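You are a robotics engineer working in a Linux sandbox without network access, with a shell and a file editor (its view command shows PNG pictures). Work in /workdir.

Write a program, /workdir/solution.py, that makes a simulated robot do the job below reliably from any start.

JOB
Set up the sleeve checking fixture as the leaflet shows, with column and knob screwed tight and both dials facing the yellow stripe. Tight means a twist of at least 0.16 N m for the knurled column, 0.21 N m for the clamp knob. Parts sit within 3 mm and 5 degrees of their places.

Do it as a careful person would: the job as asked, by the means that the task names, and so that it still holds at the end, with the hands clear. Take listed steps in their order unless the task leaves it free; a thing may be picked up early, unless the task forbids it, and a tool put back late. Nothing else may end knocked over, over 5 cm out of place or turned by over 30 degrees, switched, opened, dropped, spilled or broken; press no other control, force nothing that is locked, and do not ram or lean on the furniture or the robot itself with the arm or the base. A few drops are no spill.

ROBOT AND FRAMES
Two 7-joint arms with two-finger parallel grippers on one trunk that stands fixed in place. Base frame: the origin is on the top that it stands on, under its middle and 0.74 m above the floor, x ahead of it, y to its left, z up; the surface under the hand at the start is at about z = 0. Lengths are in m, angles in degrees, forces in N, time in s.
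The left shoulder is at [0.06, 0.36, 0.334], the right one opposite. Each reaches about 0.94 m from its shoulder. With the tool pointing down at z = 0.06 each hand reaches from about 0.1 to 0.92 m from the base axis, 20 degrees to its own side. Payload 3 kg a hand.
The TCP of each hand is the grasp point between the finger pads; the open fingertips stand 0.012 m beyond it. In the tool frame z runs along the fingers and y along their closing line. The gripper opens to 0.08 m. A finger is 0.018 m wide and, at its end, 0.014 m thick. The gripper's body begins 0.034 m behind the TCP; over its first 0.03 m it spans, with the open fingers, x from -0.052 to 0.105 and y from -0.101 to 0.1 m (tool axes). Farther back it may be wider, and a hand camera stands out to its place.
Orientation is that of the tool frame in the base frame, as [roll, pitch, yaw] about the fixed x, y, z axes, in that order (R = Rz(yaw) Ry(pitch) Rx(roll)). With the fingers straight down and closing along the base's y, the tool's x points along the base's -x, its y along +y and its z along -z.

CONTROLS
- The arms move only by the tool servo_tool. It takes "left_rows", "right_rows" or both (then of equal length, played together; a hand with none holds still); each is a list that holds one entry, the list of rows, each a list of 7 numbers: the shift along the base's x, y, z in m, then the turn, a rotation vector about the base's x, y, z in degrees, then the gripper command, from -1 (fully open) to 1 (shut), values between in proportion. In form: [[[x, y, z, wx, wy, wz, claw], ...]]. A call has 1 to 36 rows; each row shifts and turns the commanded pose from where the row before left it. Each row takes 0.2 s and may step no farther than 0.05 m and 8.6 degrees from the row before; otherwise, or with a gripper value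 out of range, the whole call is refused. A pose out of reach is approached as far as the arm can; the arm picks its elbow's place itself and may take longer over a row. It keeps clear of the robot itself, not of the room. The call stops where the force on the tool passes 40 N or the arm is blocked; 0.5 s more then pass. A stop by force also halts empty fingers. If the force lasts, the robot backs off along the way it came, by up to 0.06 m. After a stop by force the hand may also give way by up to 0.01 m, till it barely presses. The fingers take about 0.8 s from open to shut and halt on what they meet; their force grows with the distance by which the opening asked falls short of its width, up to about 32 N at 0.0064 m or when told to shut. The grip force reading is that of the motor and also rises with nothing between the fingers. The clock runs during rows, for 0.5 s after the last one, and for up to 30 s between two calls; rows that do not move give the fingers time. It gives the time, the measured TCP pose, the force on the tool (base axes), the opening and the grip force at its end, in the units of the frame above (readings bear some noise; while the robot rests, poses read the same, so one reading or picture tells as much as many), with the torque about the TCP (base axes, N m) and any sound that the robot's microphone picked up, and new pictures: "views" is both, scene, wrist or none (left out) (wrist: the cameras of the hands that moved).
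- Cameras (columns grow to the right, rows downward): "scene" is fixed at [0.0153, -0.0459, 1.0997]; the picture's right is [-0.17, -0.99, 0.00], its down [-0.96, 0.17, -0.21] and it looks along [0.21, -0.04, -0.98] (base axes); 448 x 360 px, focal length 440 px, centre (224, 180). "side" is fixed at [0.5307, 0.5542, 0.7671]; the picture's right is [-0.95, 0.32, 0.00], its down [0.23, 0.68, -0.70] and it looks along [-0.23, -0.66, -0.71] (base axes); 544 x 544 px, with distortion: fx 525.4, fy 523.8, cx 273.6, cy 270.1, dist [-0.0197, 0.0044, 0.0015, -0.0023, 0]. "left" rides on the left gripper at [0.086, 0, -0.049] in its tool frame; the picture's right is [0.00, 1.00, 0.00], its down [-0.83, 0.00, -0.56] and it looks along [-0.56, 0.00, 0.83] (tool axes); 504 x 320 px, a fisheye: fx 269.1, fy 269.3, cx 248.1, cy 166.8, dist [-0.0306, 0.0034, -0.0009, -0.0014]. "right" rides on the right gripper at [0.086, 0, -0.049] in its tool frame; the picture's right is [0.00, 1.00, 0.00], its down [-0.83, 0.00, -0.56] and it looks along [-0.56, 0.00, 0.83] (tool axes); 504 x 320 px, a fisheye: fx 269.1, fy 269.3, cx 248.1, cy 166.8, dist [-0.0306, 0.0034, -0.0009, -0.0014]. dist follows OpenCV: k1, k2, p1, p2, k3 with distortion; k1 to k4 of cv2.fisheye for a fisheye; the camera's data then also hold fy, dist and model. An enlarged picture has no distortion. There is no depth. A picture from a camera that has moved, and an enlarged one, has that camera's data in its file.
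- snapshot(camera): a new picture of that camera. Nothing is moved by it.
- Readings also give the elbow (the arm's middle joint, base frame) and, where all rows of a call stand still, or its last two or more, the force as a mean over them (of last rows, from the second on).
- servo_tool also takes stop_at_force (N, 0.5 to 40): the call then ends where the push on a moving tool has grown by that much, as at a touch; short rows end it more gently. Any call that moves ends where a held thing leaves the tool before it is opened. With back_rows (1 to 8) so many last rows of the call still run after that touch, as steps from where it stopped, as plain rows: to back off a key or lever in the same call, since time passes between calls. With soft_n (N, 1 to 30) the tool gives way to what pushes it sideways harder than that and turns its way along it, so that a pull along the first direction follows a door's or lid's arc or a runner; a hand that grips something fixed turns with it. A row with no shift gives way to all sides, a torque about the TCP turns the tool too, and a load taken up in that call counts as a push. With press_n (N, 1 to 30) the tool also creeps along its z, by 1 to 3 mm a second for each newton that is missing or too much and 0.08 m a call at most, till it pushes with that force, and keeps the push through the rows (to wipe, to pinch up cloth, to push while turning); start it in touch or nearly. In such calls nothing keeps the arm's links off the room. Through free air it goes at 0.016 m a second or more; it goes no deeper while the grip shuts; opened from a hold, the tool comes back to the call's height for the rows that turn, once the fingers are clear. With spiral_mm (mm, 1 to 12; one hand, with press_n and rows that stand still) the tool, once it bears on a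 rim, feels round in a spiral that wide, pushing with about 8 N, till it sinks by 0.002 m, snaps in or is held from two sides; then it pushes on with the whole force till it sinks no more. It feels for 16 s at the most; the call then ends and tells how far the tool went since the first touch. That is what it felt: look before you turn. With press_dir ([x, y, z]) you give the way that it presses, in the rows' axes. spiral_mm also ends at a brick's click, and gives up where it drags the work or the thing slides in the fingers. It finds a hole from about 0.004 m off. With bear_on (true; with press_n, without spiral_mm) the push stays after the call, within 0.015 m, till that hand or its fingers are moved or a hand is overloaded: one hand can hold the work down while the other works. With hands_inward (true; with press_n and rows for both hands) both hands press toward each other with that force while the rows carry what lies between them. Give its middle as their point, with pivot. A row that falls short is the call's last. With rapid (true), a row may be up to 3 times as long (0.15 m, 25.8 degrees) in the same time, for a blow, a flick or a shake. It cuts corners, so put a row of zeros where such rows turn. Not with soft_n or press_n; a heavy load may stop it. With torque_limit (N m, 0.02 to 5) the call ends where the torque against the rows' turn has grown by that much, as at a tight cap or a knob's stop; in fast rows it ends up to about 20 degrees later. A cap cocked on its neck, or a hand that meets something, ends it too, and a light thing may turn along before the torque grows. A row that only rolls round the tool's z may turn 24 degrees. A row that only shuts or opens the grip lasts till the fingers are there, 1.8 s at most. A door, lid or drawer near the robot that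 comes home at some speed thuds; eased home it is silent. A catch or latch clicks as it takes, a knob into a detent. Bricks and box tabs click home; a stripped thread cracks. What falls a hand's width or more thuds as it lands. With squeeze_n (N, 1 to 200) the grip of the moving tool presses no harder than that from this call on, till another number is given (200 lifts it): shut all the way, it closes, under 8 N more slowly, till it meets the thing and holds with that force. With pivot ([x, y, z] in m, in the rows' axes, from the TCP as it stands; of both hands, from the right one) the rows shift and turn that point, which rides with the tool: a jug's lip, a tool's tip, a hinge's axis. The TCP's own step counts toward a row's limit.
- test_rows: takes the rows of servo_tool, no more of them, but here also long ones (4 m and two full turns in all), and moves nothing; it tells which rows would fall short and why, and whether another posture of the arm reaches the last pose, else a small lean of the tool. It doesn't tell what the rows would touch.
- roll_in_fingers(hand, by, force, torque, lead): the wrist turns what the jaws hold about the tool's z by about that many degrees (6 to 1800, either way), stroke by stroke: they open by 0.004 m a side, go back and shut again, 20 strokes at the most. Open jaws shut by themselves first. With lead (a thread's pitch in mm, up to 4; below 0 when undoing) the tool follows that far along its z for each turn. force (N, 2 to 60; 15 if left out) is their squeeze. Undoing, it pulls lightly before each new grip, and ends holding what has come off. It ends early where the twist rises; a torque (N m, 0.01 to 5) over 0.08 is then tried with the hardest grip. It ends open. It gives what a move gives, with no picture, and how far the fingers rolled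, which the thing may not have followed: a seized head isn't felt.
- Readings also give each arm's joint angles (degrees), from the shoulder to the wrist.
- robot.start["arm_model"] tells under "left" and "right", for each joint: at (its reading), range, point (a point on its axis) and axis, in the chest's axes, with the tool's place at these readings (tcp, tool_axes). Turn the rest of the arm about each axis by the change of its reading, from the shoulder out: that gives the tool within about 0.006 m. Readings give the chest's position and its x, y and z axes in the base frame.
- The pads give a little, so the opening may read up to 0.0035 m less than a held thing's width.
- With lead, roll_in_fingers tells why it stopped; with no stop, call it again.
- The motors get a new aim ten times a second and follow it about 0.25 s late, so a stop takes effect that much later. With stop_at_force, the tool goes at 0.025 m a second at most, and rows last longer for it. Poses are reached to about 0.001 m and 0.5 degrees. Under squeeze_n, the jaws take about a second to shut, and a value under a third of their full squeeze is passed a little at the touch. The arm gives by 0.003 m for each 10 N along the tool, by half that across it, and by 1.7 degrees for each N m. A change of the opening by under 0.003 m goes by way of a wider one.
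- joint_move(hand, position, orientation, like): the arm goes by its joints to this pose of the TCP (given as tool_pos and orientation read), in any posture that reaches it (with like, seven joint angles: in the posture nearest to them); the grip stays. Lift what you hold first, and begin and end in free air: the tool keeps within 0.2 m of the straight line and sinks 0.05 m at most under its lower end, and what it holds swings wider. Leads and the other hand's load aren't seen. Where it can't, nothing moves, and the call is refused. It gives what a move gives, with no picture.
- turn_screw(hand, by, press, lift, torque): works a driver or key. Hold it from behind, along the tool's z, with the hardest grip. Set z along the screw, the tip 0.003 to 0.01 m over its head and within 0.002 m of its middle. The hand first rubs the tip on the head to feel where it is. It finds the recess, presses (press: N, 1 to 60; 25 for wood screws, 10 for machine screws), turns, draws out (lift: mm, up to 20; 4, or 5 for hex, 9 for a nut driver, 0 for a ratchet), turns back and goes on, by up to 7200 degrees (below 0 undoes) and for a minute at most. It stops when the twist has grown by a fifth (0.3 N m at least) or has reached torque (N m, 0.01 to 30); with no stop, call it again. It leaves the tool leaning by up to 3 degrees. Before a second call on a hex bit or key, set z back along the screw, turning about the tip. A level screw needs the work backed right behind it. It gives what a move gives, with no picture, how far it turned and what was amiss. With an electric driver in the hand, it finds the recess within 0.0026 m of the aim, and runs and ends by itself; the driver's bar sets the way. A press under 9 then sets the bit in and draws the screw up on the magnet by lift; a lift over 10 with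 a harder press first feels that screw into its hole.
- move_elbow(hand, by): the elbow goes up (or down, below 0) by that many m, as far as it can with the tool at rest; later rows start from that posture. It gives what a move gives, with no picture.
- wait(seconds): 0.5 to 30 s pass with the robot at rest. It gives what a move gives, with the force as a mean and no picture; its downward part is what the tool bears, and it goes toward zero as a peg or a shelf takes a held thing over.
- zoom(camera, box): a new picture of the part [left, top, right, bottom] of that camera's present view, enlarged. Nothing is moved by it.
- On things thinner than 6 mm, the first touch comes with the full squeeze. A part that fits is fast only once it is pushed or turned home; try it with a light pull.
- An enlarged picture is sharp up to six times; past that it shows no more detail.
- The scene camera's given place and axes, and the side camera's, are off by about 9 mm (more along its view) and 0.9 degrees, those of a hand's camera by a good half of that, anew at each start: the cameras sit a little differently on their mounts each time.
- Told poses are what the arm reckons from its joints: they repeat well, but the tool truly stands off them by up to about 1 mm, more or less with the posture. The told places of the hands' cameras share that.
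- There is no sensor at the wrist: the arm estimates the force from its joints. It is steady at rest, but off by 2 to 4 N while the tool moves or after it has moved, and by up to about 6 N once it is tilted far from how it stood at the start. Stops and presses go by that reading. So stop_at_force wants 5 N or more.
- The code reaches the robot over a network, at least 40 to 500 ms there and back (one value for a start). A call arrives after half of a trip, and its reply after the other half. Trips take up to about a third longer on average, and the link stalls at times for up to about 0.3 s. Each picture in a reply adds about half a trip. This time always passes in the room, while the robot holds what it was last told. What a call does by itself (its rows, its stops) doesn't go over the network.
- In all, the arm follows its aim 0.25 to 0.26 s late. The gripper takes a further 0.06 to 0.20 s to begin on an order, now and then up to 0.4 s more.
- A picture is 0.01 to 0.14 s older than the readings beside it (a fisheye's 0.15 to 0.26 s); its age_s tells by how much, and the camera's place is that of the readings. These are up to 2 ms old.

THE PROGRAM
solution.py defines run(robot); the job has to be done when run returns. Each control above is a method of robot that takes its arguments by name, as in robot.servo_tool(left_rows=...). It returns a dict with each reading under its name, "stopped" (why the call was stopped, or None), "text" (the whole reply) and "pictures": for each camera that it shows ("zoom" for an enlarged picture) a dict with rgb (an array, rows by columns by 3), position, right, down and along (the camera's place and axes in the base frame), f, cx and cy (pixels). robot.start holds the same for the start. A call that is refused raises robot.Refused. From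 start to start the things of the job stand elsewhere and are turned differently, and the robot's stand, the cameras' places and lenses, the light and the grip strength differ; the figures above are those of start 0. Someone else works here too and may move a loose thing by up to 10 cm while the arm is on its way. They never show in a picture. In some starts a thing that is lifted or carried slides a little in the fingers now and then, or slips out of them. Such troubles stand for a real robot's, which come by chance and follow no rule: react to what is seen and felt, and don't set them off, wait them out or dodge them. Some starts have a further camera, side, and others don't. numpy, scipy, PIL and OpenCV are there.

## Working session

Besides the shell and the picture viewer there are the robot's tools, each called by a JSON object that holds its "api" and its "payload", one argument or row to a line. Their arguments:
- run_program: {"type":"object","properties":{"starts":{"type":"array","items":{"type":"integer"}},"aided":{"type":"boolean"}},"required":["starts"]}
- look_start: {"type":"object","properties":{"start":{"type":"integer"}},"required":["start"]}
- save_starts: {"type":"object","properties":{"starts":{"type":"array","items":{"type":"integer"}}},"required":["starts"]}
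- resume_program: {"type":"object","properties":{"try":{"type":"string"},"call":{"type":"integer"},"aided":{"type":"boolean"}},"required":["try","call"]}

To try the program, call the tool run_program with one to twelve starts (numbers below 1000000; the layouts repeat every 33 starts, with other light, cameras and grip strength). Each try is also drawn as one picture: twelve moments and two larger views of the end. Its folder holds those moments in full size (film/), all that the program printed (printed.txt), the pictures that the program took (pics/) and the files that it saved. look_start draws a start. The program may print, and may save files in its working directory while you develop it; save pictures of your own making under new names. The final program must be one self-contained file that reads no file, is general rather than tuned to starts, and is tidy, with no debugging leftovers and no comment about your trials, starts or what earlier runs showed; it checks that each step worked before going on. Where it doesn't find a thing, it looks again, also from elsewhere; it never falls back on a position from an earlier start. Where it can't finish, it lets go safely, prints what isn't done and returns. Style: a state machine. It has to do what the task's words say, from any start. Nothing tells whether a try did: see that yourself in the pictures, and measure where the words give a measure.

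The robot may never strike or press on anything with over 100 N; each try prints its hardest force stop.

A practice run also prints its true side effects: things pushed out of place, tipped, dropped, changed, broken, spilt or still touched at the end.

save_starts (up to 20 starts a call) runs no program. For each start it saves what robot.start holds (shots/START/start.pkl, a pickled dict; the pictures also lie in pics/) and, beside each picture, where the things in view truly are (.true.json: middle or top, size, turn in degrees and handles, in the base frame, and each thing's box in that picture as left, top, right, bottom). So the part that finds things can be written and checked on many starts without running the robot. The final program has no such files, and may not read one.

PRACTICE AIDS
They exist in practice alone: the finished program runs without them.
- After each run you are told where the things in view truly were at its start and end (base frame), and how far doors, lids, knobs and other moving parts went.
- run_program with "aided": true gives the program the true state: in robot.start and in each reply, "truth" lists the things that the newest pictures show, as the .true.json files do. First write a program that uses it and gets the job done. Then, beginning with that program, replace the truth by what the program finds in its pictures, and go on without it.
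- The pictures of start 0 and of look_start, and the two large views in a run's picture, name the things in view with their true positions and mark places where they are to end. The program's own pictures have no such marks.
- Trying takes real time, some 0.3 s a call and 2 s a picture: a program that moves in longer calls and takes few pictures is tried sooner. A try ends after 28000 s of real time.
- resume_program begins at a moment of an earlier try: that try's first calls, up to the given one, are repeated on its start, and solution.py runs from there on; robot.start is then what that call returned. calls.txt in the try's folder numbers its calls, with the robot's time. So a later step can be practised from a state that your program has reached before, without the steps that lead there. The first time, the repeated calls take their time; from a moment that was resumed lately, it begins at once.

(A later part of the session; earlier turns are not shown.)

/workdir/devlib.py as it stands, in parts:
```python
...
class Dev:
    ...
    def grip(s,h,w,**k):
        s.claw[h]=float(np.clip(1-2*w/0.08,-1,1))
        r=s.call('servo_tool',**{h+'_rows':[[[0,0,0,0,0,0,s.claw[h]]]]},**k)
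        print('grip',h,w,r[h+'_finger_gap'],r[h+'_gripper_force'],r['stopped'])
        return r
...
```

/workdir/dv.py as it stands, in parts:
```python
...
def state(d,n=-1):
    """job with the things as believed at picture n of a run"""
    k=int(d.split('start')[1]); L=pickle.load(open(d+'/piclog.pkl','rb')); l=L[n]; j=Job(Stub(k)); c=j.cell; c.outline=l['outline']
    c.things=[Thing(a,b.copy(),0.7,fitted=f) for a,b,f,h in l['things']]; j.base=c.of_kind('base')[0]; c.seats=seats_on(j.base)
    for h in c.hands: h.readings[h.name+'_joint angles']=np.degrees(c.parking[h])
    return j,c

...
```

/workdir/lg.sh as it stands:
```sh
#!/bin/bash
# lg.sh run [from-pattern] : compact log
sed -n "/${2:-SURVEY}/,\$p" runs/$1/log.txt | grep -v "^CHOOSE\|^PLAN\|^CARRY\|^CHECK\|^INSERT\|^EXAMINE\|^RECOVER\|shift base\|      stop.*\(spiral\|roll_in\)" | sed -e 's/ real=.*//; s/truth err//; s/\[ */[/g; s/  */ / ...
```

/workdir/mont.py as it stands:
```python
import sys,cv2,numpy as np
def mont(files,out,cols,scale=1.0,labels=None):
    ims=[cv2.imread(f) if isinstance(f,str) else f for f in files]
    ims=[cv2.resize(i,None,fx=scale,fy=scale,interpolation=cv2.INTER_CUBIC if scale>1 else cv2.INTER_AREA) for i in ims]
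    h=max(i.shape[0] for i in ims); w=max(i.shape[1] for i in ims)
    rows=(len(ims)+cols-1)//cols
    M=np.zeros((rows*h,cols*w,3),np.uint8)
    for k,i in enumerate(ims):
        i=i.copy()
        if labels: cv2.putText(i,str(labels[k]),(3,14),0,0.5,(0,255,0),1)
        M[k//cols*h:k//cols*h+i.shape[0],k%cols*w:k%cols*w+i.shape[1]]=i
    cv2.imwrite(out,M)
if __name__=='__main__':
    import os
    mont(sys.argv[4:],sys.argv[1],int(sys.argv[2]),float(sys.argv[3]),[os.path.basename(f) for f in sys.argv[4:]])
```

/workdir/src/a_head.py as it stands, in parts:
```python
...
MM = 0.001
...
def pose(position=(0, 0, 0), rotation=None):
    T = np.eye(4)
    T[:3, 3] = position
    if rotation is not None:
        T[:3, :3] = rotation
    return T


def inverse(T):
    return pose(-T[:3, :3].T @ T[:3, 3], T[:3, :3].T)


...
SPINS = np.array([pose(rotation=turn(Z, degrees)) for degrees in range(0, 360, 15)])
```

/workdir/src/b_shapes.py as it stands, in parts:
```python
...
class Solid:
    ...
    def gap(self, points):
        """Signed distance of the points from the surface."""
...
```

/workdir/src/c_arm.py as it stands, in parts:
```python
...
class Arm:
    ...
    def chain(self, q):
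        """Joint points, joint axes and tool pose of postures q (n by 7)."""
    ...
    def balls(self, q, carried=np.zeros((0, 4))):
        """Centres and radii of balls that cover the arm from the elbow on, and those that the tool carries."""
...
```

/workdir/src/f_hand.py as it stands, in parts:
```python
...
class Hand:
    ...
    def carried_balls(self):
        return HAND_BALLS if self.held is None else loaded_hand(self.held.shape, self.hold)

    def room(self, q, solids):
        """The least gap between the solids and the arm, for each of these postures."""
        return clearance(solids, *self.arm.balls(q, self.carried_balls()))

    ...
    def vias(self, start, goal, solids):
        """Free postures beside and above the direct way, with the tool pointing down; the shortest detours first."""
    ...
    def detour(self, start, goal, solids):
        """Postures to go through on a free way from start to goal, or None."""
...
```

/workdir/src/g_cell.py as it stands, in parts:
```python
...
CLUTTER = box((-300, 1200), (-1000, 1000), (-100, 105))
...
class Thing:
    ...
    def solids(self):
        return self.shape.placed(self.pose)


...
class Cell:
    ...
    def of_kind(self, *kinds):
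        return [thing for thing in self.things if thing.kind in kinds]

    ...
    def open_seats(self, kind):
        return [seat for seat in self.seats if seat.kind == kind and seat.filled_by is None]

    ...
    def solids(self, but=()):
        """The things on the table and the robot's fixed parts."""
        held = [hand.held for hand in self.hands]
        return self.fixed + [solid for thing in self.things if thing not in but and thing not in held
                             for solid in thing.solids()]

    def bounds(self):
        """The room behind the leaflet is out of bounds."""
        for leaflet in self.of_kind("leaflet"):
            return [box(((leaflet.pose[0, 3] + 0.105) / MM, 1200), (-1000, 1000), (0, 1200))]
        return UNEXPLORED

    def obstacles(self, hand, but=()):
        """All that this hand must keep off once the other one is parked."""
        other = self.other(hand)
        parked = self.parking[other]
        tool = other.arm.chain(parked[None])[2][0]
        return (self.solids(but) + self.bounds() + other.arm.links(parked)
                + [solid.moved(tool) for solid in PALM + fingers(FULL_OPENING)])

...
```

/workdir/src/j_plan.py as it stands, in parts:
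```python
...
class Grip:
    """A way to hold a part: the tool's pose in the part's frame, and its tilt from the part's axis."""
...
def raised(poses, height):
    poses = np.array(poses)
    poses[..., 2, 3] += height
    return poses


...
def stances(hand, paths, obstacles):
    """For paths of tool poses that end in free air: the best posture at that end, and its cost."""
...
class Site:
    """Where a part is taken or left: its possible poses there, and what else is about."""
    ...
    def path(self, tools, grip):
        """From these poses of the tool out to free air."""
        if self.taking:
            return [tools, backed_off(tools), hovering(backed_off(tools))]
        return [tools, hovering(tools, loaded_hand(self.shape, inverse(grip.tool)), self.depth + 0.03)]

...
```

```bash
cd /workdir && grep -n "" runs/031_start28/trace.txt | sed -n '/^[0-9]*:28[0-4][0-9]\./p' | cut -c1-300 | head -24; echo; ./lg.sh 031_start28 "TAKE column" | head -40 | cut -c1-150
```

```text
519:2800.6 right joint_move {'position': [0.571, -0.15, 0.416], 'orientation': [-180.0, -5.0, -162.0]} -> [0.571, -0.1495, 0.4163] [-179.9, -5.2, -162.3] F [-0.3, -0.4, 0.9] [0.02, -0.27, -0.02] gap 0.036 q [24.7, 1.6, -2.4, 103.0, 0.4, 80.5, 4.5] 
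520:2803.4 right joint_move {'position': [0.359, -0.499, 0.45], 'orientation': [180.0, 0.0, 155.0]} -> [0.3599, -0.4995, 0.4499] [-180.0, -0.2, 155.2] F [0.8, 0.0, 1.5] [0.01, -0.03, -0.05] gap 0.036 q [-24.7, -41.6, -0.2, 139.1, -0.1, 82.7, 0.0] 
521:2808.4 left joint_move {'position': [0.427, 0.379, 0.212], 'orientation': [-180.0, -10.0, -0.0]} -> [0.4272, 0.3792, 0.2126] [-180.0, -10.0, -0.1] F [-2.0, -0.9, -2.1] [0.32, -0.28, -0.35] gap 0.0323 q [4.1, -24.3, -8.7, 166.7, -6.1, 27.5, -179.2] 
522:2809.4 left wait {'seconds': 0.5} -> [0.4272, 0.3794, 0.2126] [-180.0, -10.0, -0.1] F [-1.3, -1.1, -1.9] [0.38, -0.27, -0.26] gap 0.0323 q [4.0, -24.3, -8.7, 166.6, -6.1, 27.5, -179.1] 
523:2815.5 left joint_move {'position': [0.359, 0.499, 0.45], 'orientation': [-180.0, 0.0, -155.0]} -> [0.3583, 0.4992, 0.4502] [180.0, 0.2, -155.1] F [-1.4, -0.3, -2.9] [0.07, -0.24, -0.18] gap 0.0323 q [-25.3, -42.1, 0.2, 139.4, 0.1, 82.5, -0.2] 
524:2818.5 right joint_move {'position': [0.526, -0.259, 0.492], 'orientation': [-180.0, -1.0, -110.0]} -> [0.5261, -0.2598, 0.4922] [-179.7, -0.8, -109.8] F [0.4, -1.2, 1.3] [0.16, -0.12, -0.06] gap 0.036 q [10.0, -14.9, 2.2, 111.3, -0.3, 83.8, -58.1] 
525:2820.7 right joint_move {'position': [0.58, 0.082, 0.375], 'orientation': [180.0, -0.0, -25.0]} -> [0.5794, 0.0813, 0.3745] [180.0, -0.1, -24.6] F [0.5, -1.8, 1.1] [-0.01, -0.17, -0.04] gap 0.036 q [39.0, 23.3, 1.7, 80.4, -0.8, 76.3, -114.6] 
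526:2823.0 right joint_move {'position': [0.351, 0.379, 0.146], 'orientation': [180.0, 0.0, 60.0]} -> [0.3499, 0.3789, 0.146] [-179.9, 0.1, 60.1] F [0.4, -1.3, 1.7] [0.16, -0.05, 0.01] gap 0.036 q [66.8, 61.8, 3.5, 48.8, -3.2, 69.5, -170.5] 
527:2823.7 right servo_tool {'sum': [0.0, 0.0, 0.0, 0.0, 0.0, 0.0], 'n': 1, 'claw': 0.1} -> [0.3503, 0.3788, 0.1461] [-179.8, 0.1, 60.0] F [0.3, -1.3, 1.7] [0.15, -0.14, -0.04] gap 0.036 q [66.8, 61.8, 3.5, 48.8, -3.1, 69.5, -170.5] 
528:2825.5 right servo_tool {'stop_at_force': 14, 'sum': [0.0, 0.5, -30.5, -0.0, -0.2, -0.0], 'n': 2, 'claw': 0.1} -> [0.3506, 0.3788, 0.115] [-179.8, 0.1, 60.0] F [0.9, -0.3, 2.7] [-0.06, 0.01, 0.16] gap 0.036 q [66.6, 64.4, 3.8, 48.7, -3.5, 67.1, -170.3] 
529:2826.6 right wait {'seconds': 0.5} -> [0.3506, 0.3789, 0.1153] [-179.8, 0.1, 60.0] F [0.7, -0.4, 2.4] [0.02, 0.01, 0.11] gap 0.036 q [66.6, 64.3, 3.8, 48.7, -3.5, 67.0, -170.3] 
530:2827.6 right servo_tool {'sum': [0.3, 0.5, -8.8, -0.0, -0.2, -0.0], 'n': 1, 'claw': 0.1} -> [0.3506, 0.3801, 0.1071] [179.7, -0.4, 60.0] F [1.0, -1.5, 2.2] [0.13, 0.04, -0.01] gap 0.036 q [66.9, 65.0, 3.6, 48.9, -3.9, 65.9, -170.0] 
531:2829.6 right servo_tool {'stop_at_force': 10, 'sum': [0.3, -0.7, -36.6, -0.2, 0.5, -0.0], 'n': 2, 'claw': 0.1} -> [0.3515, 0.3792, 0.0704] [179.9, 0.1, 60.0] F [0.5, -0.6, 2.4] [0.09, -0.02, -0.03] gap 0.036 q [66.7, 69.4, 4.0, 46.1, -4.2, 64.8, -170.1] 
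532:2830.6 right servo_tool {'squeeze_n': 200, 'sum': [0.0, 0.0, 0.0, 0.0, 0.0, 0.0], 'n': 1, 'claw': 1.0} -> [0.3511, 0.3794, 0.0705] [179.9, 0.1, 60.0] F [0.7, -0.7, 2.1] [0.12, 0.04, -0.04] gap 0.0197 q [66.7, 69.4, 4.0, 46.1, -4.2, 64.8, -170.1] 
533:2832.2 right servo_tool {'sum': [0.0, 0.0, 20.0, 0.0, 0.0, 0.0], 'n': 5, 'claw': 1.0} -> [0.3509, 0.3787, 0.0894] [179.9, 0.1, 60.0] F [-0.5, -0.2, -1.0] [0.05, -0.18, -0.12] gap 0.0197 q [66.5, 67.1, 4.2, 47.5, -4.4, 65.7, -170.0] 
534:2833.9 right servo_tool {'sum': [0.0, 0.0, 107.7, 0.0, 0.0, 0.0], 'n': 6, 'claw': 1.0} -> [0.3513, 0.3788, 0.1983] [179.9, 0.2, 60.0] F [-0.5, -0.9, -0.5] [0.1, -0.15, -0.14] gap 0.0197 q [66.0, 59.8, 5.6, 44.9, -5.1, 75.7, -169.9] 
535:2836.0 right servo_tool {'sum': [0.0, 0.0, 45.0, 0.0, 0.0, 0.0], 'n': 3, 'claw': 1.0} -> [0.3516, 0.379, 0.2288] [179.9, 0.1, 60.0] F [0.2, -0.8, 0.0] [0.05, 0.01, -0.17] gap 0.0197 q [66.1, 59.8, 5.8, 40.3, -5.2, 80.1, -170.0] 
536:2847.7 right servo_tool {'stop_at_force': 8, 'sum': [0.0, 0.0, -229.3, 0.0, 0.0, 0.0], 'n': 8, 'claw': 1.0} -> [0.3509, 0.3792, 0.0706] [179.9, 0.1, 60.0] F [0.1, -2.4, 2.0] [0.2, -0.09, 0.13] gap 0.0197 q [67.2, 69.4, 2.9, 46.1, -3.1, 64.7, -170.4] stopped in row 6 (right hand): the force on th
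537:2848.9 right servo_tool {'sum': [0.0, 0.0, 0.0, 0.0, 0.0, 0.0], 'n': 1, 'claw': 0.35} -> [0.3509, 0.3792, 0.0705] [179.9, 0.1, 60.0] F [0.1, -2.4, 1.9] [0.19, -0.13, 0.1] gap 0.0258 q [67.2, 69.4, 2.9, 46.1, -3.1, 64.7, -170.4] 

TAKE column t=714
 plan left tilt 20 cost 8.2 open 8.0 to_seat False pad [-17.8 0. 55.4] leave [0.1616 -0.0016 0.0581]
 shift column [0.2 0.2 0.1] 0.68 101
 closed 25.2 [-0.5 0.5 -0.6]
 hold column [0.8 -0.1 -1.3] [0.2 -1.4 0.2] 0.57 102 25.2
SET_DOWN column t=738
 examine column 0.72 [0.16 0. 0.047] -> [0.1597 -0.0002 0.0446] tilt 0 [103, 104] [103, 104] False | [-0.3 -1.2 -0.4] tilt 0 yaw -168.0
TAKE column t=757
 plan right tilt 0 cost 3.8 open 8.0 to_seat True pad [0. 0. 60.] leave [0.3392 0.1456 0.082 ]
 shift column [0.4 0.8 0.4] 0.65 105
 closed 25.5 [-0.7 -0.6 1.1]
 exc right servo_tool the column slipped out of the fingers
 !! TAKE the column slipped out of the fingers
SEARCH column t=779
 candidate column 0.7 [0.16 0. 0.044] | [-0.2 -0.9 -0.9] tilt 0 yaw -164.0
 examine column 0.69 [0.16 0. 0.044] -> [0.1597 0.0004 0.0443] tilt 0 [107, 108] [107, 108] False | [-0.3 -0.6 -0.7] tilt 0 yaw -164.0
 examine column 0.69 [0.16 0. 0.044] -> [0.1597 0.0002 0.0442] tilt 0 [109, 110] [109, 110] False | [-0.3 -0.8 -0.8] tilt 0 yaw -164.0
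TAKE column t=799
 plan right tilt 0 cost 3.0 open 8.0 to_seat True pad [0. 0. 60.] leave [0.3392 0.1456 0.082 ]
 shift column [0. 0.6 0.2] 0.66 111
 closed 25.2 [-0.2 0.9 0.4]
 hold column [1.3 0.4 0.5] [-0. -2.5 -0. ] 0.62 112 25.2
 hold column [-0.5 0. -0.2] [0.2 1.4 -0. ] 0.59 113 25.2
 down 7.6 drop 0.0 True [0.9 0. ] [0.8 0.3 -1.4]
SCREW column t=831
 roll 5.8 1.3 [0.05, 0.05, 0.04] None {'fingers rolled': 720.0, 'strokes': 5}
 seated column [0.1 0.2 3.6] 1.0 0.56 [0.85] [114] | [0.5 -0.3 4.1] tilt 0 yaw 18.0
 roll 0.9 0.1 [0.04, -0.14, 0.02] None {'fingers rolled': 720.0, 'strokes': 6}
 seated column [0.1 0.2 1. ] 1.1 0.58 [0.84] [115] | [-0.8 -0.4 3.1] tilt 0 yaw 28.0
 roll 1.5 0.1 [-0.06, 0.04, 0.13] the twist at the wrist rose to the torque asked for {'fingers rolled': 140.0, 'strokes': 4}
 seated column [0.1 0.1 0.7] 0.9 0.63 [0.84] [116] | [-0.8 -0.4 0.5] tilt 0 yaw 22.0
 roll 6.0 0.6 [0.08, 0.02, 0.06] None {'fingers rolled': 720.0, 'strokes': 6}
 seated column [0.1 0.1 0.7] 0.9 0.61 [0.87] [117] | [-0.8 -0.4 0.2] tilt 0 yaw 17.0
 roll 6.4 0.5 [0.1, 0.05, -0.05] None {'fingers rolled': 720.0, 'strokes': 6}
 seated column [0.1 0.1 0.8] 0.8 0.63 [0.87] [118] | [-0.8 -0.4 0.2] tilt 0 yaw 17.0
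 roll 6.1 0.4 [0.11, 0.01, 0.04] None {'fingers rolled': 720.0, 'strokes': 6}
 seated column [0.1 0.1 0.6] 0.8 0.65 [0.87] [119] | [-0.8 -0.4 0.3] tilt 0 yaw 17.0
 roll 4.9 0.2 [0.07, 0.08, 0.08] the twist at the wrist rose to the torque asked for {'fingers rolled': 73.0, 'strokes': 3}
 seated column [0.3 0.2 0.8] 0.9 0.54 [0.86] [120] | [-0.8 -0.4 0.1] tilt 0 yaw 17.0
 roll 6.1 0.1 [0.21, -0.01, -0.03] None {'fingers rolled': 720.0, 'strokes': 5}
```

```bash
cd /workdir && for r in 031_start0 031_start4 031_start12 031_start7 031_start17 031_start28; do echo "== $r"; grep -A1 "    roll\|^SCREW\|!! SCREW" runs/$r/log.txt | grep -v "^--\|^CH\|^REC" | awk '/^SCREW/{printf "\n%s %s: ",$2,$3} /!! SCREW/{printf " FAILED"} /roll /{t=($0~/torque asked/)?"T":(($0~/None/)?"-":"?"); match($0,/rolled.: [0-9]+/); r=substr($0,RSTART+9,RLENGTH-9); printf " [%s%s",t,r} /seated/{printf " y%s]",$NF}'; echo; done; grep "roll_in" runs/031_start28/trace.txt | head -8 | cut -c1-300
```

```text
== 031_start0

column t=641:  [-720 y176.0] [-720 y179.0] [T2 y172.0] [T1 y169.0]
knob t=1088:  [-720 y175.0] [-720 y174.0] [-720 y173.0] [T16 y161.0] [T2 y163.0]
== 031_start4

column t=829:  [-720 y-17.0] [-720 y-3.0] [-720 y-11.0] [T374 y-11.0] [-720 y-11.0] [-720 y-11.0] [T116 y-11.0] [-720 y-11.0] [-720 y-11.0] [-720 y-11.0] [T200 y-8.0] [-720 y-11.0] FAILED
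column t=1520:  [-720 y-11.0] [-720 y-11.0] [-720 y-11.0] [-720 y-11.0] [-720 y-11.0] [-720 y-11.0] [-720 y-11.0] [T185 y-9.0] [-720 y-11.0] [-720 y-11.0] [-720 y-11.0] [-720 y-11.0] FAILED
column t=2233:  [T389 y-11.0] [-720 y-11.0] [-720 y-11.0] [-720 y-11.0] [-720 y-11.0] [-720 y-11.0] [-720 y-11.0] [-720 y-11.0] [T296 y-10.0] [T359 y-11.0]
knob t=3218:  [-720 y35.0] [-720 y35.0] [-720 y35.0] [T151 y16.0] [T237 y13.0]
== 031_start12

column t=689:  [-720 y149.0] [-720 y162.0] [T2 y154.0] [T43 y149.0]
knob t=1130:  [-720 y9.0] [-720 y8.0] [-720 y7.0] [T95 y-9.0] [T113 y-7.0]
== 031_start7

column t=747:  [-720 y176.0] [T681 y-175.0] [-502 y-179.0] [T197 y178.0] [T165 y178.0]
knob t=1329:  [-720 y94.0] FAILED
knob t=1406:  [-720 y94.0] [-720 y94.0] FAILED
knob t=1536:  [T378 y75.0] FAILED
knob t=1605:  [-720 y73.0] [T164 y72.0] FAILED
knob t=1726:  [T341 y71.0] [-331 y70.0] [T305 y68.0] FAILED
knob t=1903:  [-720 y68.0] [T211 y67.0] [T365 y67.0]
== 031_start17

column t=829:  [-720 y113.0] [-720 y125.0] [-720 y113.0] [T232 y113.0] [T157 y113.0]
== 031_start28

column t=831:  [-720 y18.0] [-720 y28.0] [T140 y22.0] [-720 y17.0] [-720 y17.0] [-720 y17.0] [T73 y17.0] [-720 y17.0] [-720 y17.0] [-720 y17.0] [-720 y17.0] [-720 y17.0] FAILED
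column t=1484:  [-720 y17.0] [-720 y17.0] [-720 y17.0] [-720 y17.0] [-720 y17.0] [-720 y17.0] [-720 y17.0] [T227 y18.0] [-720 y17.0] [-720 y17.0] [-720 y17.0] [-720 y17.0] FAILED
column t=2238:  [-720 y17.0] [-720 y17.0] [-720 y17.0] [-720 y17.0] [-720 y17.0] [-720 y17.0] [-720 y17.0] [-720 y17.0] [T140 y17.0] [T206 y17.0]
873.1 right roll_in_fingers {'by': 720, 'force': 15, 'torque': 0.24, 'lead': 1.5} -> [0.3399, 0.1457, 0.0875] [-179.3, 1.1, -150.5] F [0.7, -0.8, 0.3] [0.05, 0.05, 0.04] gap 0.0394 q [62.6, 27.0, -1.3, 121.5, -1.1, 30.9, 32.8] 
927.0 right roll_in_fingers {'by': 720, 'force': 15, 'torque': 0.24, 'lead': 1.5} -> [0.3401, 0.146, 0.0828] [-179.9, 0.1, -150.5] F [-0.7, -0.9, 0.6] [0.04, -0.14, 0.02] gap 0.0398 q [56.1, 27.9, 4.8, 120.9, -4.5, 31.4, 34.7] 
956.3 right roll_in_fingers {'by': 720, 'force': 15, 'torque': 0.24, 'lead': 1.5} -> [0.3395, 0.1452, 0.0831] [-180.0, 0.1, -112.3] F [0.7, 0.3, 1.7] [-0.06, 0.04, 0.13] gap 0.0405 q [50.4, 28.1, 10.2, 121.0, -9.2, 31.5, -0.3] the twist at the wrist rose to the torque asked for
1017.7 right roll_in_fingers {'by': 720, 'force': 15, 'torque': 0.24, 'lead': 1.5} -> [0.34, 0.1453, 0.0875] [-179.6, -0.4, -111.7] F [0.3, -1.4, 0.6] [0.08, 0.02, 0.06] gap 0.0405 q [50.2, 27.7, 10.6, 120.8, -10.0, 32.6, -0.2] 
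1079.5 right roll_in_fingers {'by': 720, 'force': 15, 'torque': 0.24, 'lead': 1.5} -> [0.3394, 0.1447, 0.0883] [-179.5, -0.1, -111.2] F [0.4, -1.7, 0.8] [0.1, 0.05, -0.05] gap 0.0394 q [53.3, 27.2, 7.5, 121.2, -7.5, 32.0, -2.5] 
1140.8 right roll_in_fingers {'by': 720, 'force': 15, 'torque': 0.24, 'lead': 1.5} -> [0.3397, 0.1451, 0.0879] [-179.7, -0.2, -111.1] F [1.2, -0.7, 0.4] [0.11, 0.01, 0.04] gap 0.0394 q [52.5, 27.4, 8.3, 121.0, -7.8, 32.2, -2.4] 
1160.0 right roll_in_fingers {'by': 720, 'force': 15, 'torque': 0.24, 'lead': 1.5} -> [0.3403, 0.1461, 0.0869] [-179.9, 0.2, 163.3] F [0.7, -0.4, 1.0] [0.07, 0.08, 0.08] gap 0.0401 q [67.3, 27.5, -6.0, 120.9, 4.9, 31.9, 74.5] the twist at the wrist rose to the torque asked for
1220.9 right roll_in_fingers {'by': 720, 'force': 15, 'torque': 0.24, 'lead': 1.5} -> [0.3398, 0.1456, 0.0879] [-179.9, 0.0, 164.0] F [0.5, -2.4, 1.6] [0.21, -0.01, -0.03] gap 0.0394 q [59.4, 27.2, 1.6, 121.0, -1.5, 32.0, 78.1] 
```

```bash
cd /workdir && grep -n "roll_in" runs/031_start4/calls.txt | head -4 | cut -c1-200; grep -n "roll_in" runs/031_start0/calls.txt | cut -c1-200; head -3 runs/031_start0/calls.txt | cut -c1-200; ./lg.sh 031_start7 "SCREW knob" | head -30 | cut -c1-160; grep roll_in runs/031_start0/trace.txt | cut -c1-260
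```

```text
399:399 878.3 s roll_in_fingers
403:403 932.4 s roll_in_fingers
407:407 996.7 s roll_in_fingers
411:411 1052.3 s roll_in_fingers
378:378 684.0 s roll_in_fingers
382:382 737.0 s roll_in_fingers
386:386 751.3 s roll_in_fingers
390:390 765.7 s roll_in_fingers
586:586 1131.9 s roll_in_fingers
590:590 1186.3 s roll_in_fingers
594:594 1242.8 s roll_in_fingers
598:598 1260.9 s roll_in_fingers
602:602 1276.2 s roll_in_fingers
1 1.1 s servo_tool
2 2.3 s servo_tool
3 3.3 s servo_tool
SCREW knob t=1329
 roll 5.9 0.6 [-0.15, 0.19, 0.06] None {'stops so far': '1, the hardest at 40 N', 'fingers rolled': 720.0, 'strokes': 6}
 seated knob [-0. 0.2 7.1] 0.0 0.29 [1.] [153] | [-1.2 1.1 2.6] tilt 0 yaw 94.0
 !! SCREW the knob did not tighten
 examine knob 0.61 [0.339 0.247 0.119] -> [0.3399 0.245 0.1175] tilt 0 [154, 155] [154, 155] False | [-0.1 -1. 1.5] tilt 0 yaw 94.0
TAKE knob t=1394
 plan right tilt 0 cost 0.2 open 8.0 to_seat True pad [0. 0. 12.5] leave [0.339 0.2461 0.1125]
 shift knob [-0.8 0.2 0.1] 0.56 156
 closed 32.0 [5.4 1.9 -0.1]
SCREW knob t=1406
 roll 5.1 1.0 [-0.24, 0.15, -0.07] None {'stops so far': '1, the hardest at 40 N', 'fingers rolled': 720.0, 'strokes': 6}
 seated knob [-0.1 -0. 4.2] 0.1 0.31 [1.] [157] | [-0.2 -1. 4.7] tilt 0 yaw 94.0
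 roll -0.2 1.0 [-0.16, 0.15, -0.15] None {'stops so far': '1, the hardest at 40 N', 'fingers rolled': 720.0, 'strokes': 6}
 seated knob [-0.1 0.1 1.5] 0.2 0.29 [1.] [158] | [-1. 0.1 3.7] tilt 0 yaw 94.0
 !! SCREW the knob did not tighten
 examine knob 0.57 [0.339 0.246 0.114] -> [0.3399 0.2451 0.1116] tilt 1 [159, 160] [159, 160] False | [-0.1 -0.9 1.6] tilt 0 yaw 94.0
TAKE knob t=1525
 plan right tilt 0 cost 0.2 open 8.0 to_seat True pad [0. 0. 12.5] leave [0.339 0.2461 0.1125]
 shift knob [-0.4 0.3 0.1] 0.57 161
 closed 32.2 [1.5 1. -0.1]
SCREW knob t=1536
 roll 3.7 0.5 [-0.21, 0.22, 0.05] the twist at the wrist rose to the torque asked for {'stops so far': '1, the hardest at 40 N', 'fingers rolled': 378.0, 'strok
 seated knob [-0.1 0.1 1.1] 0.2 0.27 [1.] [162] | [-0.2 -0.4 1.6] tilt 0 yaw 75.0
 !! SCREW the knob did not tighten
 examine knob 0.55 [0.34 0.246 0.112] -> [0.34 0.2452 0.1115] tilt 1 [163, 164] [163, 164] False | [-0. -0.8 1.5] tilt 0 yaw 75.0
TAKE knob t=1593
 plan right tilt 0 cost 0.2 open 8.0 to_seat True pad [0. 0. 12.5] leave [0.339 0.2461 0.1125]
 shift knob [-0.8 0.4 -0.1] 0.41 165
 closed 32.2 [1.7 0.9 0.8]
SCREW knob t=1605
684.0 left roll_in_fingers {'by': 720, 'force': 15, 'torque': 0.24, 'lead': 1.5} -> [0.3401, -0.0044, 0.0867] [-179.1, 2.1, -60.0] F [1.7, -0.7, -0.7] [0.1, 0.33, -0.01] gap 0.0403 q [2.5, 21.3, 45.6, 141.7, -35.1, 29.6, -162.1] 
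737.0 left roll_in_fingers {'by': 720, 'force': 15, 'torque': 0.24, 'lead': 1.5} -> [0.3401, -0.0039, 0.0832] [-179.8, 0.4, -59.8] F [-0.4, -0.8, -0.6] [-0.06, -0.02, 0.0] gap 0.0394 q [-5.2, 25.2, 51.5, 141.9, -43.8, 29.4, -156.3] 
751.3 left roll_in_fingers {'by': 720, 'force': 15, 'torque': 0.24, 'lead': 1.5} -> [0.3401, -0.0036, 0.0831] [-179.9, 0.0, -67.5] F [-0.3, 0.2, -0.9] [-0.08, -0.08, 0.0] gap 0.0406 q [-6.8, 26.1, 52.8, 141.9, -45.6, 29.5, -162.9] the twist at the wrist rose t
765.7 left roll_in_fingers {'by': 720, 'force': 15, 'torque': 0.24, 'lead': 1.5} -> [0.34, -0.0034, 0.083] [-179.9, 0.0, -71.5] F [-0.3, -0.7, -0.7] [-0.04, 0.1, -0.07] gap 0.0397 q [-7.6, 26.5, 53.5, 141.9, -46.5, 29.8, -166.2] the twist at the wrist rose to 
1131.9 right roll_in_fingers {'by': 720, 'force': 15, 'torque': 0.3, 'lead': 1.5} -> [0.3399, -0.0038, 0.1198] [-179.9, 0.8, -150.0] F [-0.7, 1.5, -0.3] [-0.23, -0.2, 0.44] gap 0.0493 q [41.7, 7.5, 9.7, 147.0, -3.9, 24.9, 24.8] 
1186.3 right roll_in_fingers {'by': 720, 'force': 15, 'torque': 0.3, 'lead': 1.5} -> [0.3401, -0.004, 0.1165] [179.6, 0.6, -150.4] F [2.6, 2.6, 0.2] [-0.22, 0.26, 0.27] gap 0.0493 q [33.2, 8.4, 17.7, 147.0, -5.8, 24.4, 26.3] 
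1242.8 right roll_in_fingers {'by': 720, 'force': 15, 'torque': 0.3, 'lead': 1.5} -> [0.3402, -0.0035, 0.1126] [179.2, 0.2, -151.0] F [-0.3, 1.4, -1.2] [-0.22, 0.07, 0.35] gap 0.0493 q [30.5, 9.2, 20.0, 146.8, -6.1, 24.1, 26.9] 
1260.9 right roll_in_fingers {'by': 720, 'force': 15, 'torque': 0.3, 'lead': 1.5} -> [0.3404, -0.0036, 0.1136] [180.0, 0.1, -178.9] F [-0.9, 0.9, 0.4] [-0.1, 0.03, 0.26] gap 0.0493 q [34.4, 9.0, 16.4, 146.5, -6.2, 24.9, 55.2] the twist at the wrist rose to the
1276.2 right roll_in_fingers {'by': 720, 'force': 15, 'torque': 0.3, 'lead': 1.5} -> [0.3407, -0.0037, 0.1146] [179.9, 0.2, 171.6] F [-0.2, -0.4, -0.3] [0.05, -0.1, 0.19] gap 0.0493 q [35.6, 8.8, 15.4, 146.6, -5.8, 24.9, 64.5] the twist at the wrist rose to th
```

```bash
cd /workdir && ./lg.sh 031_start17 "examine sleeve" | awk '!(s[$0]++)' | tail -32 | cut -c1-170; echo -----; ./lg.sh 031_start9 "SURVEY" | grep -i "button\|!!\|GIVE" | awk '!(s[$0]++)' | cut -c1-150 | head -70
```

```text
 examine sleeve 0.62 [0.084 -0.474 0.015] -> [0.0844 -0.4744 0.0151] tilt 0 [134, 135] [134, 135] False | [0.4 -0.4 0.1] tilt 0 yaw 129.0
TAKE sleeve t=1225
 plan right tilt 54 cost 39.7 open 8.0 to_seat True pad [-16.1 0. 11.8] leave [0.3403 -0.1304 0.053 ]
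 examine sleeve 0.64 [0.084 -0.474 0.015] -> [0.0847 -0.4745 0.0153] tilt 0 [136, 137] [136, 137] False | [0.7 -0.5 0.3] tilt 0 yaw 129.0
TAKE sleeve t=1246
 plan right tilt 54 cost 46.3 open 8.0 to_seat True pad [-16.1 0. 11.8] leave [0.3403 -0.1304 0.053 ]
 examine sleeve 0.62 [0.084 -0.474 0.015] -> [0.0845 -0.4745 0.0154] tilt 0 [138, 139] [138, 139] False | [0.5 -0.5 0.4] tilt 0 yaw 129.0
TAKE sleeve t=1274
 plan right tilt 54 cost 51.6 open 8.0 to_seat True pad [-16.1 0. 11.8] leave [0.3403 -0.1304 0.053 ]
 examine sleeve 0.63 [0.084 -0.474 0.015] -> [0.0847 -0.4743 0.0154] tilt 0 [140, 141] [140, 141] False | [0.7 -0.3 0.4] tilt 0 yaw 129.0
TAKE sleeve t=1286
 plan right tilt 54 cost 57.8 open 8.0 to_seat True pad [-16.1 0. 11.8] leave [0.3403 -0.1304 0.053 ]
 examine sleeve 0.64 [0.085 -0.474 0.015] -> [0.0845 -0.4744 0.0151] tilt 0 [142, 143] [142, 143] False | [0.5 -0.4 0.1] tilt 0 yaw 129.0
TAKE sleeve t=1306
 plan right tilt 54 cost 64.3 open 8.0 to_seat True pad [-16.1 0. 11.8] leave [0.3403 -0.1304 0.053 ]
 examine sleeve 0.61 [0.084 -0.474 0.015] -> [0.0844 -0.4743 0.0154] tilt 1 [144, 145] [144, 145] False | [0.4 -0.3 0.4] tilt 0 yaw 129.0
TAKE sleeve t=1337
 plan right tilt 54 cost 69.8 open 8.0 to_seat True pad [-16.1 0. 11.8] leave [0.3403 -0.1304 0.053 ]
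 examine sleeve 0.61 [0.084 -0.474 0.015] -> [0.0846 -0.4741 0.0151] tilt 0 [146, 147] [146, 147] False | [0.6 -0.1 0.1] tilt 0 yaw 129.0
TAKE sleeve t=1349
 plan right tilt 54 cost 75.8 open 8.0 to_seat True pad [-16.1 0. 11.8] leave [0.3403 -0.1304 0.053 ]
 examine sleeve 0.63 [0.084 -0.474 0.015] -> [0.0846 -0.4745 0.0153] tilt 0 [148, 149] [148, 149] False | [0.6 -0.5 0.3] tilt 0 yaw 129.0
TAKE sleeve t=1369
 plan right tilt 54 cost 82.3 open 8.0 to_seat True pad [-16.1 0. 11.8] leave [0.3403 -0.1304 0.053 ]
 examine sleeve 0.61 [0.084 -0.474 0.015] -> [0.0843 -0.4745 0.0153] tilt 0 [150, 151] [150, 151] False | [0.3 -0.5 0.3] tilt 0 yaw 129.0
TAKE sleeve t=1400
 plan right tilt 54 cost 87.7 open 8.0 to_seat True pad [-16.1 0. 11.8] leave [0.3403 -0.1304 0.053 ]
 examine sleeve 0.62 [0.084 -0.474 0.015] -> [0.0845 -0.4746 0.0155] tilt 0 [152, 153] [152, 153] False | [0.5 -0.6 0.5] tilt 0 yaw 129.0
TAKE sleeve t=1411
 plan right tilt 54 cost 93.8 open 8.0 to_seat True pad [-16.1 0. 11.8] leave [0.3403 -0.1304 0.053 ]
GIVE_UP sleeve t=1414
END 977
-----
 candidate button 0.74 [0.288 0.529 0.012] | [0.6 -0.1 -0.4] tilt 0 yaw -122.0
 examine button 0.8 [0.288 0.529 0.012] -> [0.287 0.5299 0.0124] tilt 0 [43, 44] [43, 44] False | [-0. 0.9 0.4] tilt 0 yaw -122.0
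 candidate button 0.74 [0.231 0.16 0.011] | [-0.6 -1.9 -0.6] tilt 0 yaw 115.0
 examine button 0.8 [0.231 0.16 0.011] -> [0.2315 0.1616 0.0122] tilt 0 [45, 46] [45, 46] False | [-0.5 -0.4 0.2] tilt 0 yaw 115.0
 candidate button 0.49 [0.299 0.036 0.027] | [66.8 -126. 14.9] tilt 0 yaw 115.0
 examine button 0.18 [0.299 0.036 0.027] -> [0.2981 0.0365 0.0258] tilt 72 [61, 62] [61, 62] False | [66.1 -125.5 13.8] tilt 0 yaw 115.0
 candidate button 0.48 [0.299 0.076 0.024] | [66.6 -86. 11.7] tilt 0 yaw 115.0
 examine button 0.14 [0.299 0.076 0.024] -> [0.2969 0.0755 0.0236] tilt 70 [63, 64] [63, 64] False | [64.9 -86.5 11.6] tilt 0 yaw 115.0
 candidate button 0.48 [0.3 0.068 0.036] | [67.9 -94.5 23.6] tilt 0 yaw 115.0
 candidate button 0.47 [0.299 0.109 0.032] | [67.5 -52.8 20. ] tilt 0 yaw 115.0
 examine button 0.13 [0.299 0.109 0.032] -> [0.2994 0.1084 0.0327] tilt 76 [65, 66] [65, 66] False | [67.4 -53.6 20.7] tilt 0 yaw 115.0
 candidate button 0.47 [0.299 0.107 0.029] | [67.4 -54.7 17.1] tilt 0 yaw 115.0
 candidate button 0.46 [0.286 0.091 0.025] | [53.7 -71.2 13.4] tilt 0 yaw 115.0
 candidate button 0.45 [0.291 0.02 0.028] | [59.2 -142.1 15.6] tilt 0 yaw 115.0
 candidate button 0.42 [0.292 0.117 0.025] | [60.2 -45.1 13.3] tilt 0 yaw 115.0
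 candidate button 0.38 [0.288 0.054 0.002] | [56.3 -107.8 -9.6] tilt 0 yaw 115.0
 examine button 0.3 [0.288 0.054 0.002] -> [0.2876 0.0397 0.0094] tilt 89 [67, 68, 69, 70] [67, 69] False | [55.6 -122.3 -2.6] tilt 0 yaw 115.0
 candidate button 0.37 [0.288 0.031 0.006] | [55.8 -131.3 -5.9] tilt 0 yaw 115.0
 candidate button 0.36 [0.288 0.115 0.007] | [56. -47.2 -5.3] tilt 0 yaw 115.0
 candidate button 0.71 [0.279 0.541 0.005] | [-8.2 12.3 -6.9] tilt 0 yaw -122.0
 examine button 0.8 [0.279 0.541 0.005] -> [0.287 0.5301 0.0125] tilt 0 [72, 73] [72, 73] True | [-0. 1.1 0.5] tilt 0 yaw -122.0
 candidate button 0.42 [0.43 0.367 0.032] | [2.5 5.6 14.9] tilt 10 yaw 53.0
 examine button 0.36 [0.43 0.367 0.032] -> [0.4243 0.3597 0.0185] tilt 32 [75, 76, 77, 78] [75, 76] False | [-3.7 -1.3 1.5] tilt 10 yaw 53.0
 candidate button 0.47 [0.432 0.361 0.022] | [4.2 0.4 5. ] tilt 10 yaw 53.0
 examine button 0.39 [0.432 0.361 0.022] -> [0.4295 0.3557 0.0189] tilt 34 [81, 82, 83, 84] [82, 83] False | [1.5 -5.3 1.9] tilt 10 yaw 53.0
 candidate button 0.33 [0.428 0.365 0.02 ] | [0.4 3.5 3.2] tilt 10 yaw 53.0
 candidate button 0.64 [0.287 0.054 0.028] | [54.8 -108.4 16.5] tilt 0 yaw 115.0
 examine button 0.16 [0.287 0.054 0.028] -> [0.2852 0.0525 0.0259] tilt 113 [87, 88] [87, 88] False | [53.2 -109.5 13.9] tilt 0 yaw 115.0
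 candidate button 0.57 [0.286 0.062 0.025] | [54.1 -99.8 12.5] tilt 0 yaw 115.0
 candidate button 0.55 [0.287 0.06 0.03 ] | [55. -102.1 18.2] tilt 0 yaw 115.0
 candidate button 0.49 [0.287 0.124 0.029] | [55. -37.8 17.3] tilt 0 yaw 115.0
 examine button 0.18 [0.287 0.124 0.029] -> [0.2844 0.1236 0.0241] tilt 111 [89, 90] [89, 90] False | [52.4 -38.4 12.1] tilt 0 yaw 115.0
 candidate button 0.47 [0.299 0.1 0.025] | [67.3 -62. 12.5] tilt 0 yaw 115.0
 examine button 0.44 [0.299 0.1 0.025] -> [0.2983 0.0986 0.0222] tilt 89 [91, 92, 93, 94] [91, 94] False | [66.3 -63.4 10.2] tilt 0 yaw 115.0
 candidate button 0.54 [0.294 0.038 0.002] | [62.1 -123.6 -10.1] tilt 0 yaw 115.0
 examine button 0.24 [0.294 0.038 0.002] -> [0.2931 0.0403 0.0045] tilt 106 [97, 98] [97, 98] False | [61.1 -121.7 -7.5] tilt 0 yaw 115.0
 candidate button 0.53 [0.294 0.055 0.001] | [62.4 -107.2 -10.8] tilt 0 yaw 115.0
 candidate button 0.53 [0.294 0.099 0.002] | [61.9 -63. -10. ] tilt 0 yaw 115.0
 examine button 0.63 [0.294 0.099 0.002] -> [0.2965 0.1015 -0.0013] tilt 119 [99, 100] [99, 100] False | [64.5 -60.5 -13.3] tilt 0 yaw 115.0
 examine button 0.36 [0.296 0.102 -0.001] -> [0.2961 0.0992 -0.0017] tilt 117 [101, 102, 103, 104] [101, 102] False | [64.1 -62.8 -13.7] tilt 0 yaw 11
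 examine button 0.83 [0.231 0.162 0.012] -> [0.2316 0.1615 0.0126] tilt 0 [106, 107] [106, 107] False | [-0.4 -0.5 0.6] tilt 0 yaw 115.0
TAKE button t=768
 shift button [0. 0.2 0.2] 0.8 108
 hold button [-0.4 0. -1. ] [-0. -0.3 0. ] 0.63 109 13.0
 hold button [-0.1 -0.1 -0.1] [-0. -0.3 0. ] 0.66 110 13.0
 seated button [0.1 -0.1 0.3] 0.3 0.56 [1.] [111] | [-0.1 0.3 1.4] tilt 0 yaw -126.0
 examine button 0.81 [0.287 0.53 0.012] -> [0.287 0.5299 0.0124] tilt 0 [112, 113] [112, 113] False | [0. 0.9 0.4] tilt 0 yaw -122.0
TAKE button t=831
 shift button [-0.3 0.4 0. ] 0.81 114
 hold button [-1.3 0.3 -0.2] [-0. -0.2 -0. ] 0.71 115 12.6
 hold button [1. 0.1 -0.7] [0. -0.2 0. ] 0.67 116 12.6
 seated button [0.2 -0.2 0.2] 0.4 0.54 [1.] [117] | [-0. 0.9 0.5] tilt 0 yaw 164.0
SEARCH button t=884
 candidate button 0.51 [0.295 0.02 0.034] | [-17. -50.5 12.8] tilt 0 yaw -126.0
 examine button 0.15 [0.295 0.02 0.034] -> [0.295 0.0206 0.033 ] tilt 22 [119, 120] [119, 120] False | [-17. -49.4 12. ] tilt 0 yaw -126.0
 candidate button 0.5 [0.294 0.021 0.031] | [-17.5 -49.2 9.9] tilt 0 yaw -126.0
 candidate button 0.49 [0.3 0.061 0.025] | [-12. -9. 3.8] tilt 0 yaw -126.0
 examine button 0.61 [0.3 0.061 0.025] -> [0.3121 0.0697 0.0217] tilt 1 [121, 122] [121, 122] True | [0.1 -0.3 0.7] tilt 0 yaw -126.0
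 candidate button 0.49 [0.302 0.036 0.032] | [-9.5 -33.6 10.7] tilt 0 yaw -126.0
 candidate button 0.5 [0.299 0.016 0.028] | [-12.9 -53.9 7.1] tilt 0 yaw -126.0
 examine button 0.13 [0.299 0.016 0.028] -> [0.2966 0.0178 0.0216] tilt 79 [124, 125] [124, 125] False | [-15.4 -52.2 0.6] tilt 0 yaw -126.0
 candidate button 0.49 [0.286 0.032 0.029] | [-25.7 -38. 8.4] tilt 0 yaw -126.0
 examine button 0.15 [0.286 0.032 0.029] -> [0.2851 0.032 0.026 ] tilt 93 [126, 127] [126, 127] False | [-26.9 -38. 5. ] tilt 0 yaw -126.0
 candidate button 0.36 [0.418 0.359 0.03 ] | [-9.6 -1.7 13.3] tilt 10 yaw 53.0
 examine button 0.38 [0.418 0.359 0.03 ] -> [0.4245 0.3599 0.0173] tilt 28 [130, 131, 132, 133] [130, 131] False | [-3.5 -1.1 0.3] tilt 10 yaw 53.0
 candidate button 0.33 [0.424 0.357 0.018] | [-4.1 -3.9 1.2] tilt 10 yaw 53.0
 candidate button 0.63 [0.306 0.059 0.037] | [-5.8 -10.6 16.4] tilt 0 yaw -126.0
 examine button 0.2 [0.306 0.059 0.037] -> [0.3072 0.0622 0.0375] tilt 124 [135, 136] [135, 136] True | [-4.8 -7.8 16.5] tilt 0 yaw -126.0
 candidate button 0.43 [0.432 0.359 0.028] | [3.6 -1.5 11.2] tilt 10 yaw 53.0
 examine button 0.38 [0.432 0.359 0.028] -> [0.4242 0.3598 0.0192] tilt 33 [138, 139, 140, 141] [140, 141] False | [-3.8 -1.2 2.2] tilt 10 yaw 53.0
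```

```bash
cd /workdir && export PYTHONPATH=.:$PYTHONPATH OMP_NUM_THREADS=1 OPENBLAS_NUM_THREADS=1 && grep -a "!!\|exc\|stop" runs/031_start17/log.txt | sort | uniq -c | cut -c1-200; grep -a "!!\|exc\|  stop" runs/031_start{0,4,7,12}/log.txt | grep -v "spiral\|roll_in" | cut -c1-230; cat > tmp/a8.py <<'EOF'
from dv import *
for d,q,kind,hold in (('runs/031_start28',[66.1, 59.8, 5.6, 44.9, -5.1, 75.7, -169.9],'pillar',None),('runs/031_start14',None,'spigot',None)):
    j,c=state(d); h=c.hands[1]; t=c.of_kind(kind)[0]
    if q is None:
        ls=[l for l in open(d+'/trace.txt') if l.split()[1]=='right' and 630<float(l.split()[0])<643]; print(ls[-2][:250]); q=eval(ls[-2].split(' q ')[1].split(']')[0]+']')
    h.readings['right_joint angles']=q; T=h.arm.chain(np.radians([q]))[2][0]
    h.held=t; h.hold=inverse(T)@raised(t.pose,T[2,3]-(0.0705 if kind=='pillar' else 0.03)); print(kind,T[:3,3].round(3),(T@h.hold)[:3,3].round(3))
    obs=c.obstacles(h)+[CLUTTER]; P,R=h.arm.balls(np.radians([q]),h.carried_balls())
    g=np.array([s.gap(P[0])-R for s in obs]); 
    for k in np.argsort(g.ravel())[:4]: print('  solid',k//len(R),len(obs),obs[k//len(R)].pose[:3,3].round(2),'ball',k%len(R),g.ravel()[k].round(3))
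    s=c.open_seats(kind)[0]
    site=Site(t.shape,s.pose@SPINS,c.solids(but=[t])+c.bounds(),depth=s.depth*MM,drop=s.drop*MM); grip=Grip(inverse(h.hold),0.02,0,0)
    qs,cs=stances(h,site.path(site.poses@grip.tool,grip),c.obstacles(h))
    for k in np.argsort(cs)[:4]:
        print('  goal',np.degrees(qs[k]).round(),cs[k].round(1),'room',h.room(qs[k][None],obs).round(3),'vias',len(h.vias(h.posture,qs[k],obs)),[len(h.detour(h.posture,qs[k],obs) or []) for _ in range(3)])
    al=np.linspace(0,1,17)[:,None]; print(h.room(h.posture+al*(qs[cs.argmin()]-h.posture),obs).round(3))
EOF
python3 tmp/a8.py
```

```text
      1       stop 1040.0 roll_in_fingers {'by': 720, 'force': 15, 'torque': 0.24, 'lead': 1.5} the twist at the wrist rose to the torque asked for
      1       stop 1070.1 roll_in_fingers {'by': 720, 'force': 15, 'torque': 0.24, 'lead': 1.5} the twist at the wrist rose to the torque asked for
     14    !! TAKE the right arm does not reach there
runs/031_start0/log.txt:      exc right joint_move it found no way there; nothing moved
runs/031_start4/log.txt:   !! SCREW the column did not tighten
runs/031_start4/log.txt:   !! SCREW the column did not tighten
runs/031_start4/log.txt:   !! CARRY no free way for the right arm
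runs/031_start4/log.txt:      exc right joint_move it found no way there; nothing moved
runs/031_start4/log.txt:      exc right joint_move it found no way there; nothing moved
runs/031_start7/log.txt:      exc right servo_tool the spigot slipped out of the fingers
runs/031_start7/log.txt:   !! TAKE the spigot slipped out of the fingers
runs/031_start7/log.txt:      exc right joint_move the washer slipped out of the fingers
runs/031_start7/log.txt:   !! CARRY the washer slipped out of the fingers
runs/031_start7/log.txt:   !! SCREW the knob did not tighten
runs/031_start7/log.txt:   !! SCREW the knob did not tighten
runs/031_start7/log.txt:   !! SCREW the knob did not tighten
runs/031_start7/log.txt:   !! SCREW the knob did not tighten
runs/031_start7/log.txt:   !! SCREW the knob did not tighten
runs/031_start7/log.txt:      exc left servo_tool the dial slipped out of the fingers
runs/031_start7/log.txt:   !! TAKE the dial slipped out of the fingers
runs/031_start12/log.txt:      exc right servo_tool the column slipped out of the fingers
runs/031_start12/log.txt:   !! INSERT the column slipped out of the fingers
pillar [0.349 0.379 0.198] [0.351 0.379 0.133]
  solid 61 74 [0.36 0.5  0.52] ball 9 0.004
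  solid 62 74 [0.36 0.5  0.52] ball 9 0.008
  solid 63 74 [0.36 0.5  0.52] ball 9 0.014
  solid 68 74 [0.38 0.45 0.46] ball 9 0.015
  goal [ 51.  -4.   0. 145.   0.  38. -99.] 0.0 room [0.023] vias 114 [2, 0, 0]
  goal [ 52.  -4.  -0. 145.   0.  38. -84.] 0.0 room [0.023] vias 109 [0, 0, 0]
  goal [  51.   -4.    0.  145.    0.   39. -114.] 0.0 room [0.023] vias 111 [0, 0, 0]
  goal [ 51.  -4.   0. 145.   0.  38. -69.] 0.0 room [0.023] vias 112 [2, 2, 0]
[0.004 0.003 0.007 0.016 0.029 0.046 0.049 0.05  0.05  0.05  0.05  0.049
 0.046 0.042 0.037 0.03  0.023]
640.1 right servo_tool {'sum': [0.0, 0.0, 115.7, 0.0, 0.0, 0.0], 'n': 6, 'claw': 1.0} -> [0.0854, 0.1394, 0.1654] [179.7, -10.2, 135.3] F [-0.8, 0.1, -1.0] [0.07, -0.05, -0.16] gap 0.0365 q [3.0, 36.6, 78.8, 138.6, -49.0, 37.4, -197.2] 

spigot [0.085 0.139 0.165] [0.087 0.137 0.135]
  solid 3 75 [-0.02  0.    0.55] ball 5 0.014
  solid 74 75 [0.45 0.   0.  ] ball 18 0.022
  solid 56 75 [0.06 0.36 0.33] ball 14 0.027
  solid 3 75 [-0.02  0.    0.55] ball 15 0.028
  goal [ 57.  12.   0. 127.  -1.  50.  -6.] 0.0 room [0.023] vias 81 [0, 0, 0]
  goal [ 55.  12.   1. 127.   2.  50.   6.] 0.0 room [0.023] vias 72 [0, 0, 0]
  goal [  61.    7.   -4.  141.   -3.   22. -169.] 0.0 room [0.023] vias 64 [0, 0, 0]
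  goal [ 60.  12.  -2. 128.  -4.  50. -19.] 0.0 room [0.023] vias 67 [0, 0, 0]
[ 0.014  0.002 -0.016 -0.03  -0.042 -0.05  -0.056 -0.059 -0.059 -0.056
 -0.051 -0.044 -0.034 -0.022 -0.009  0.006  0.023]
```

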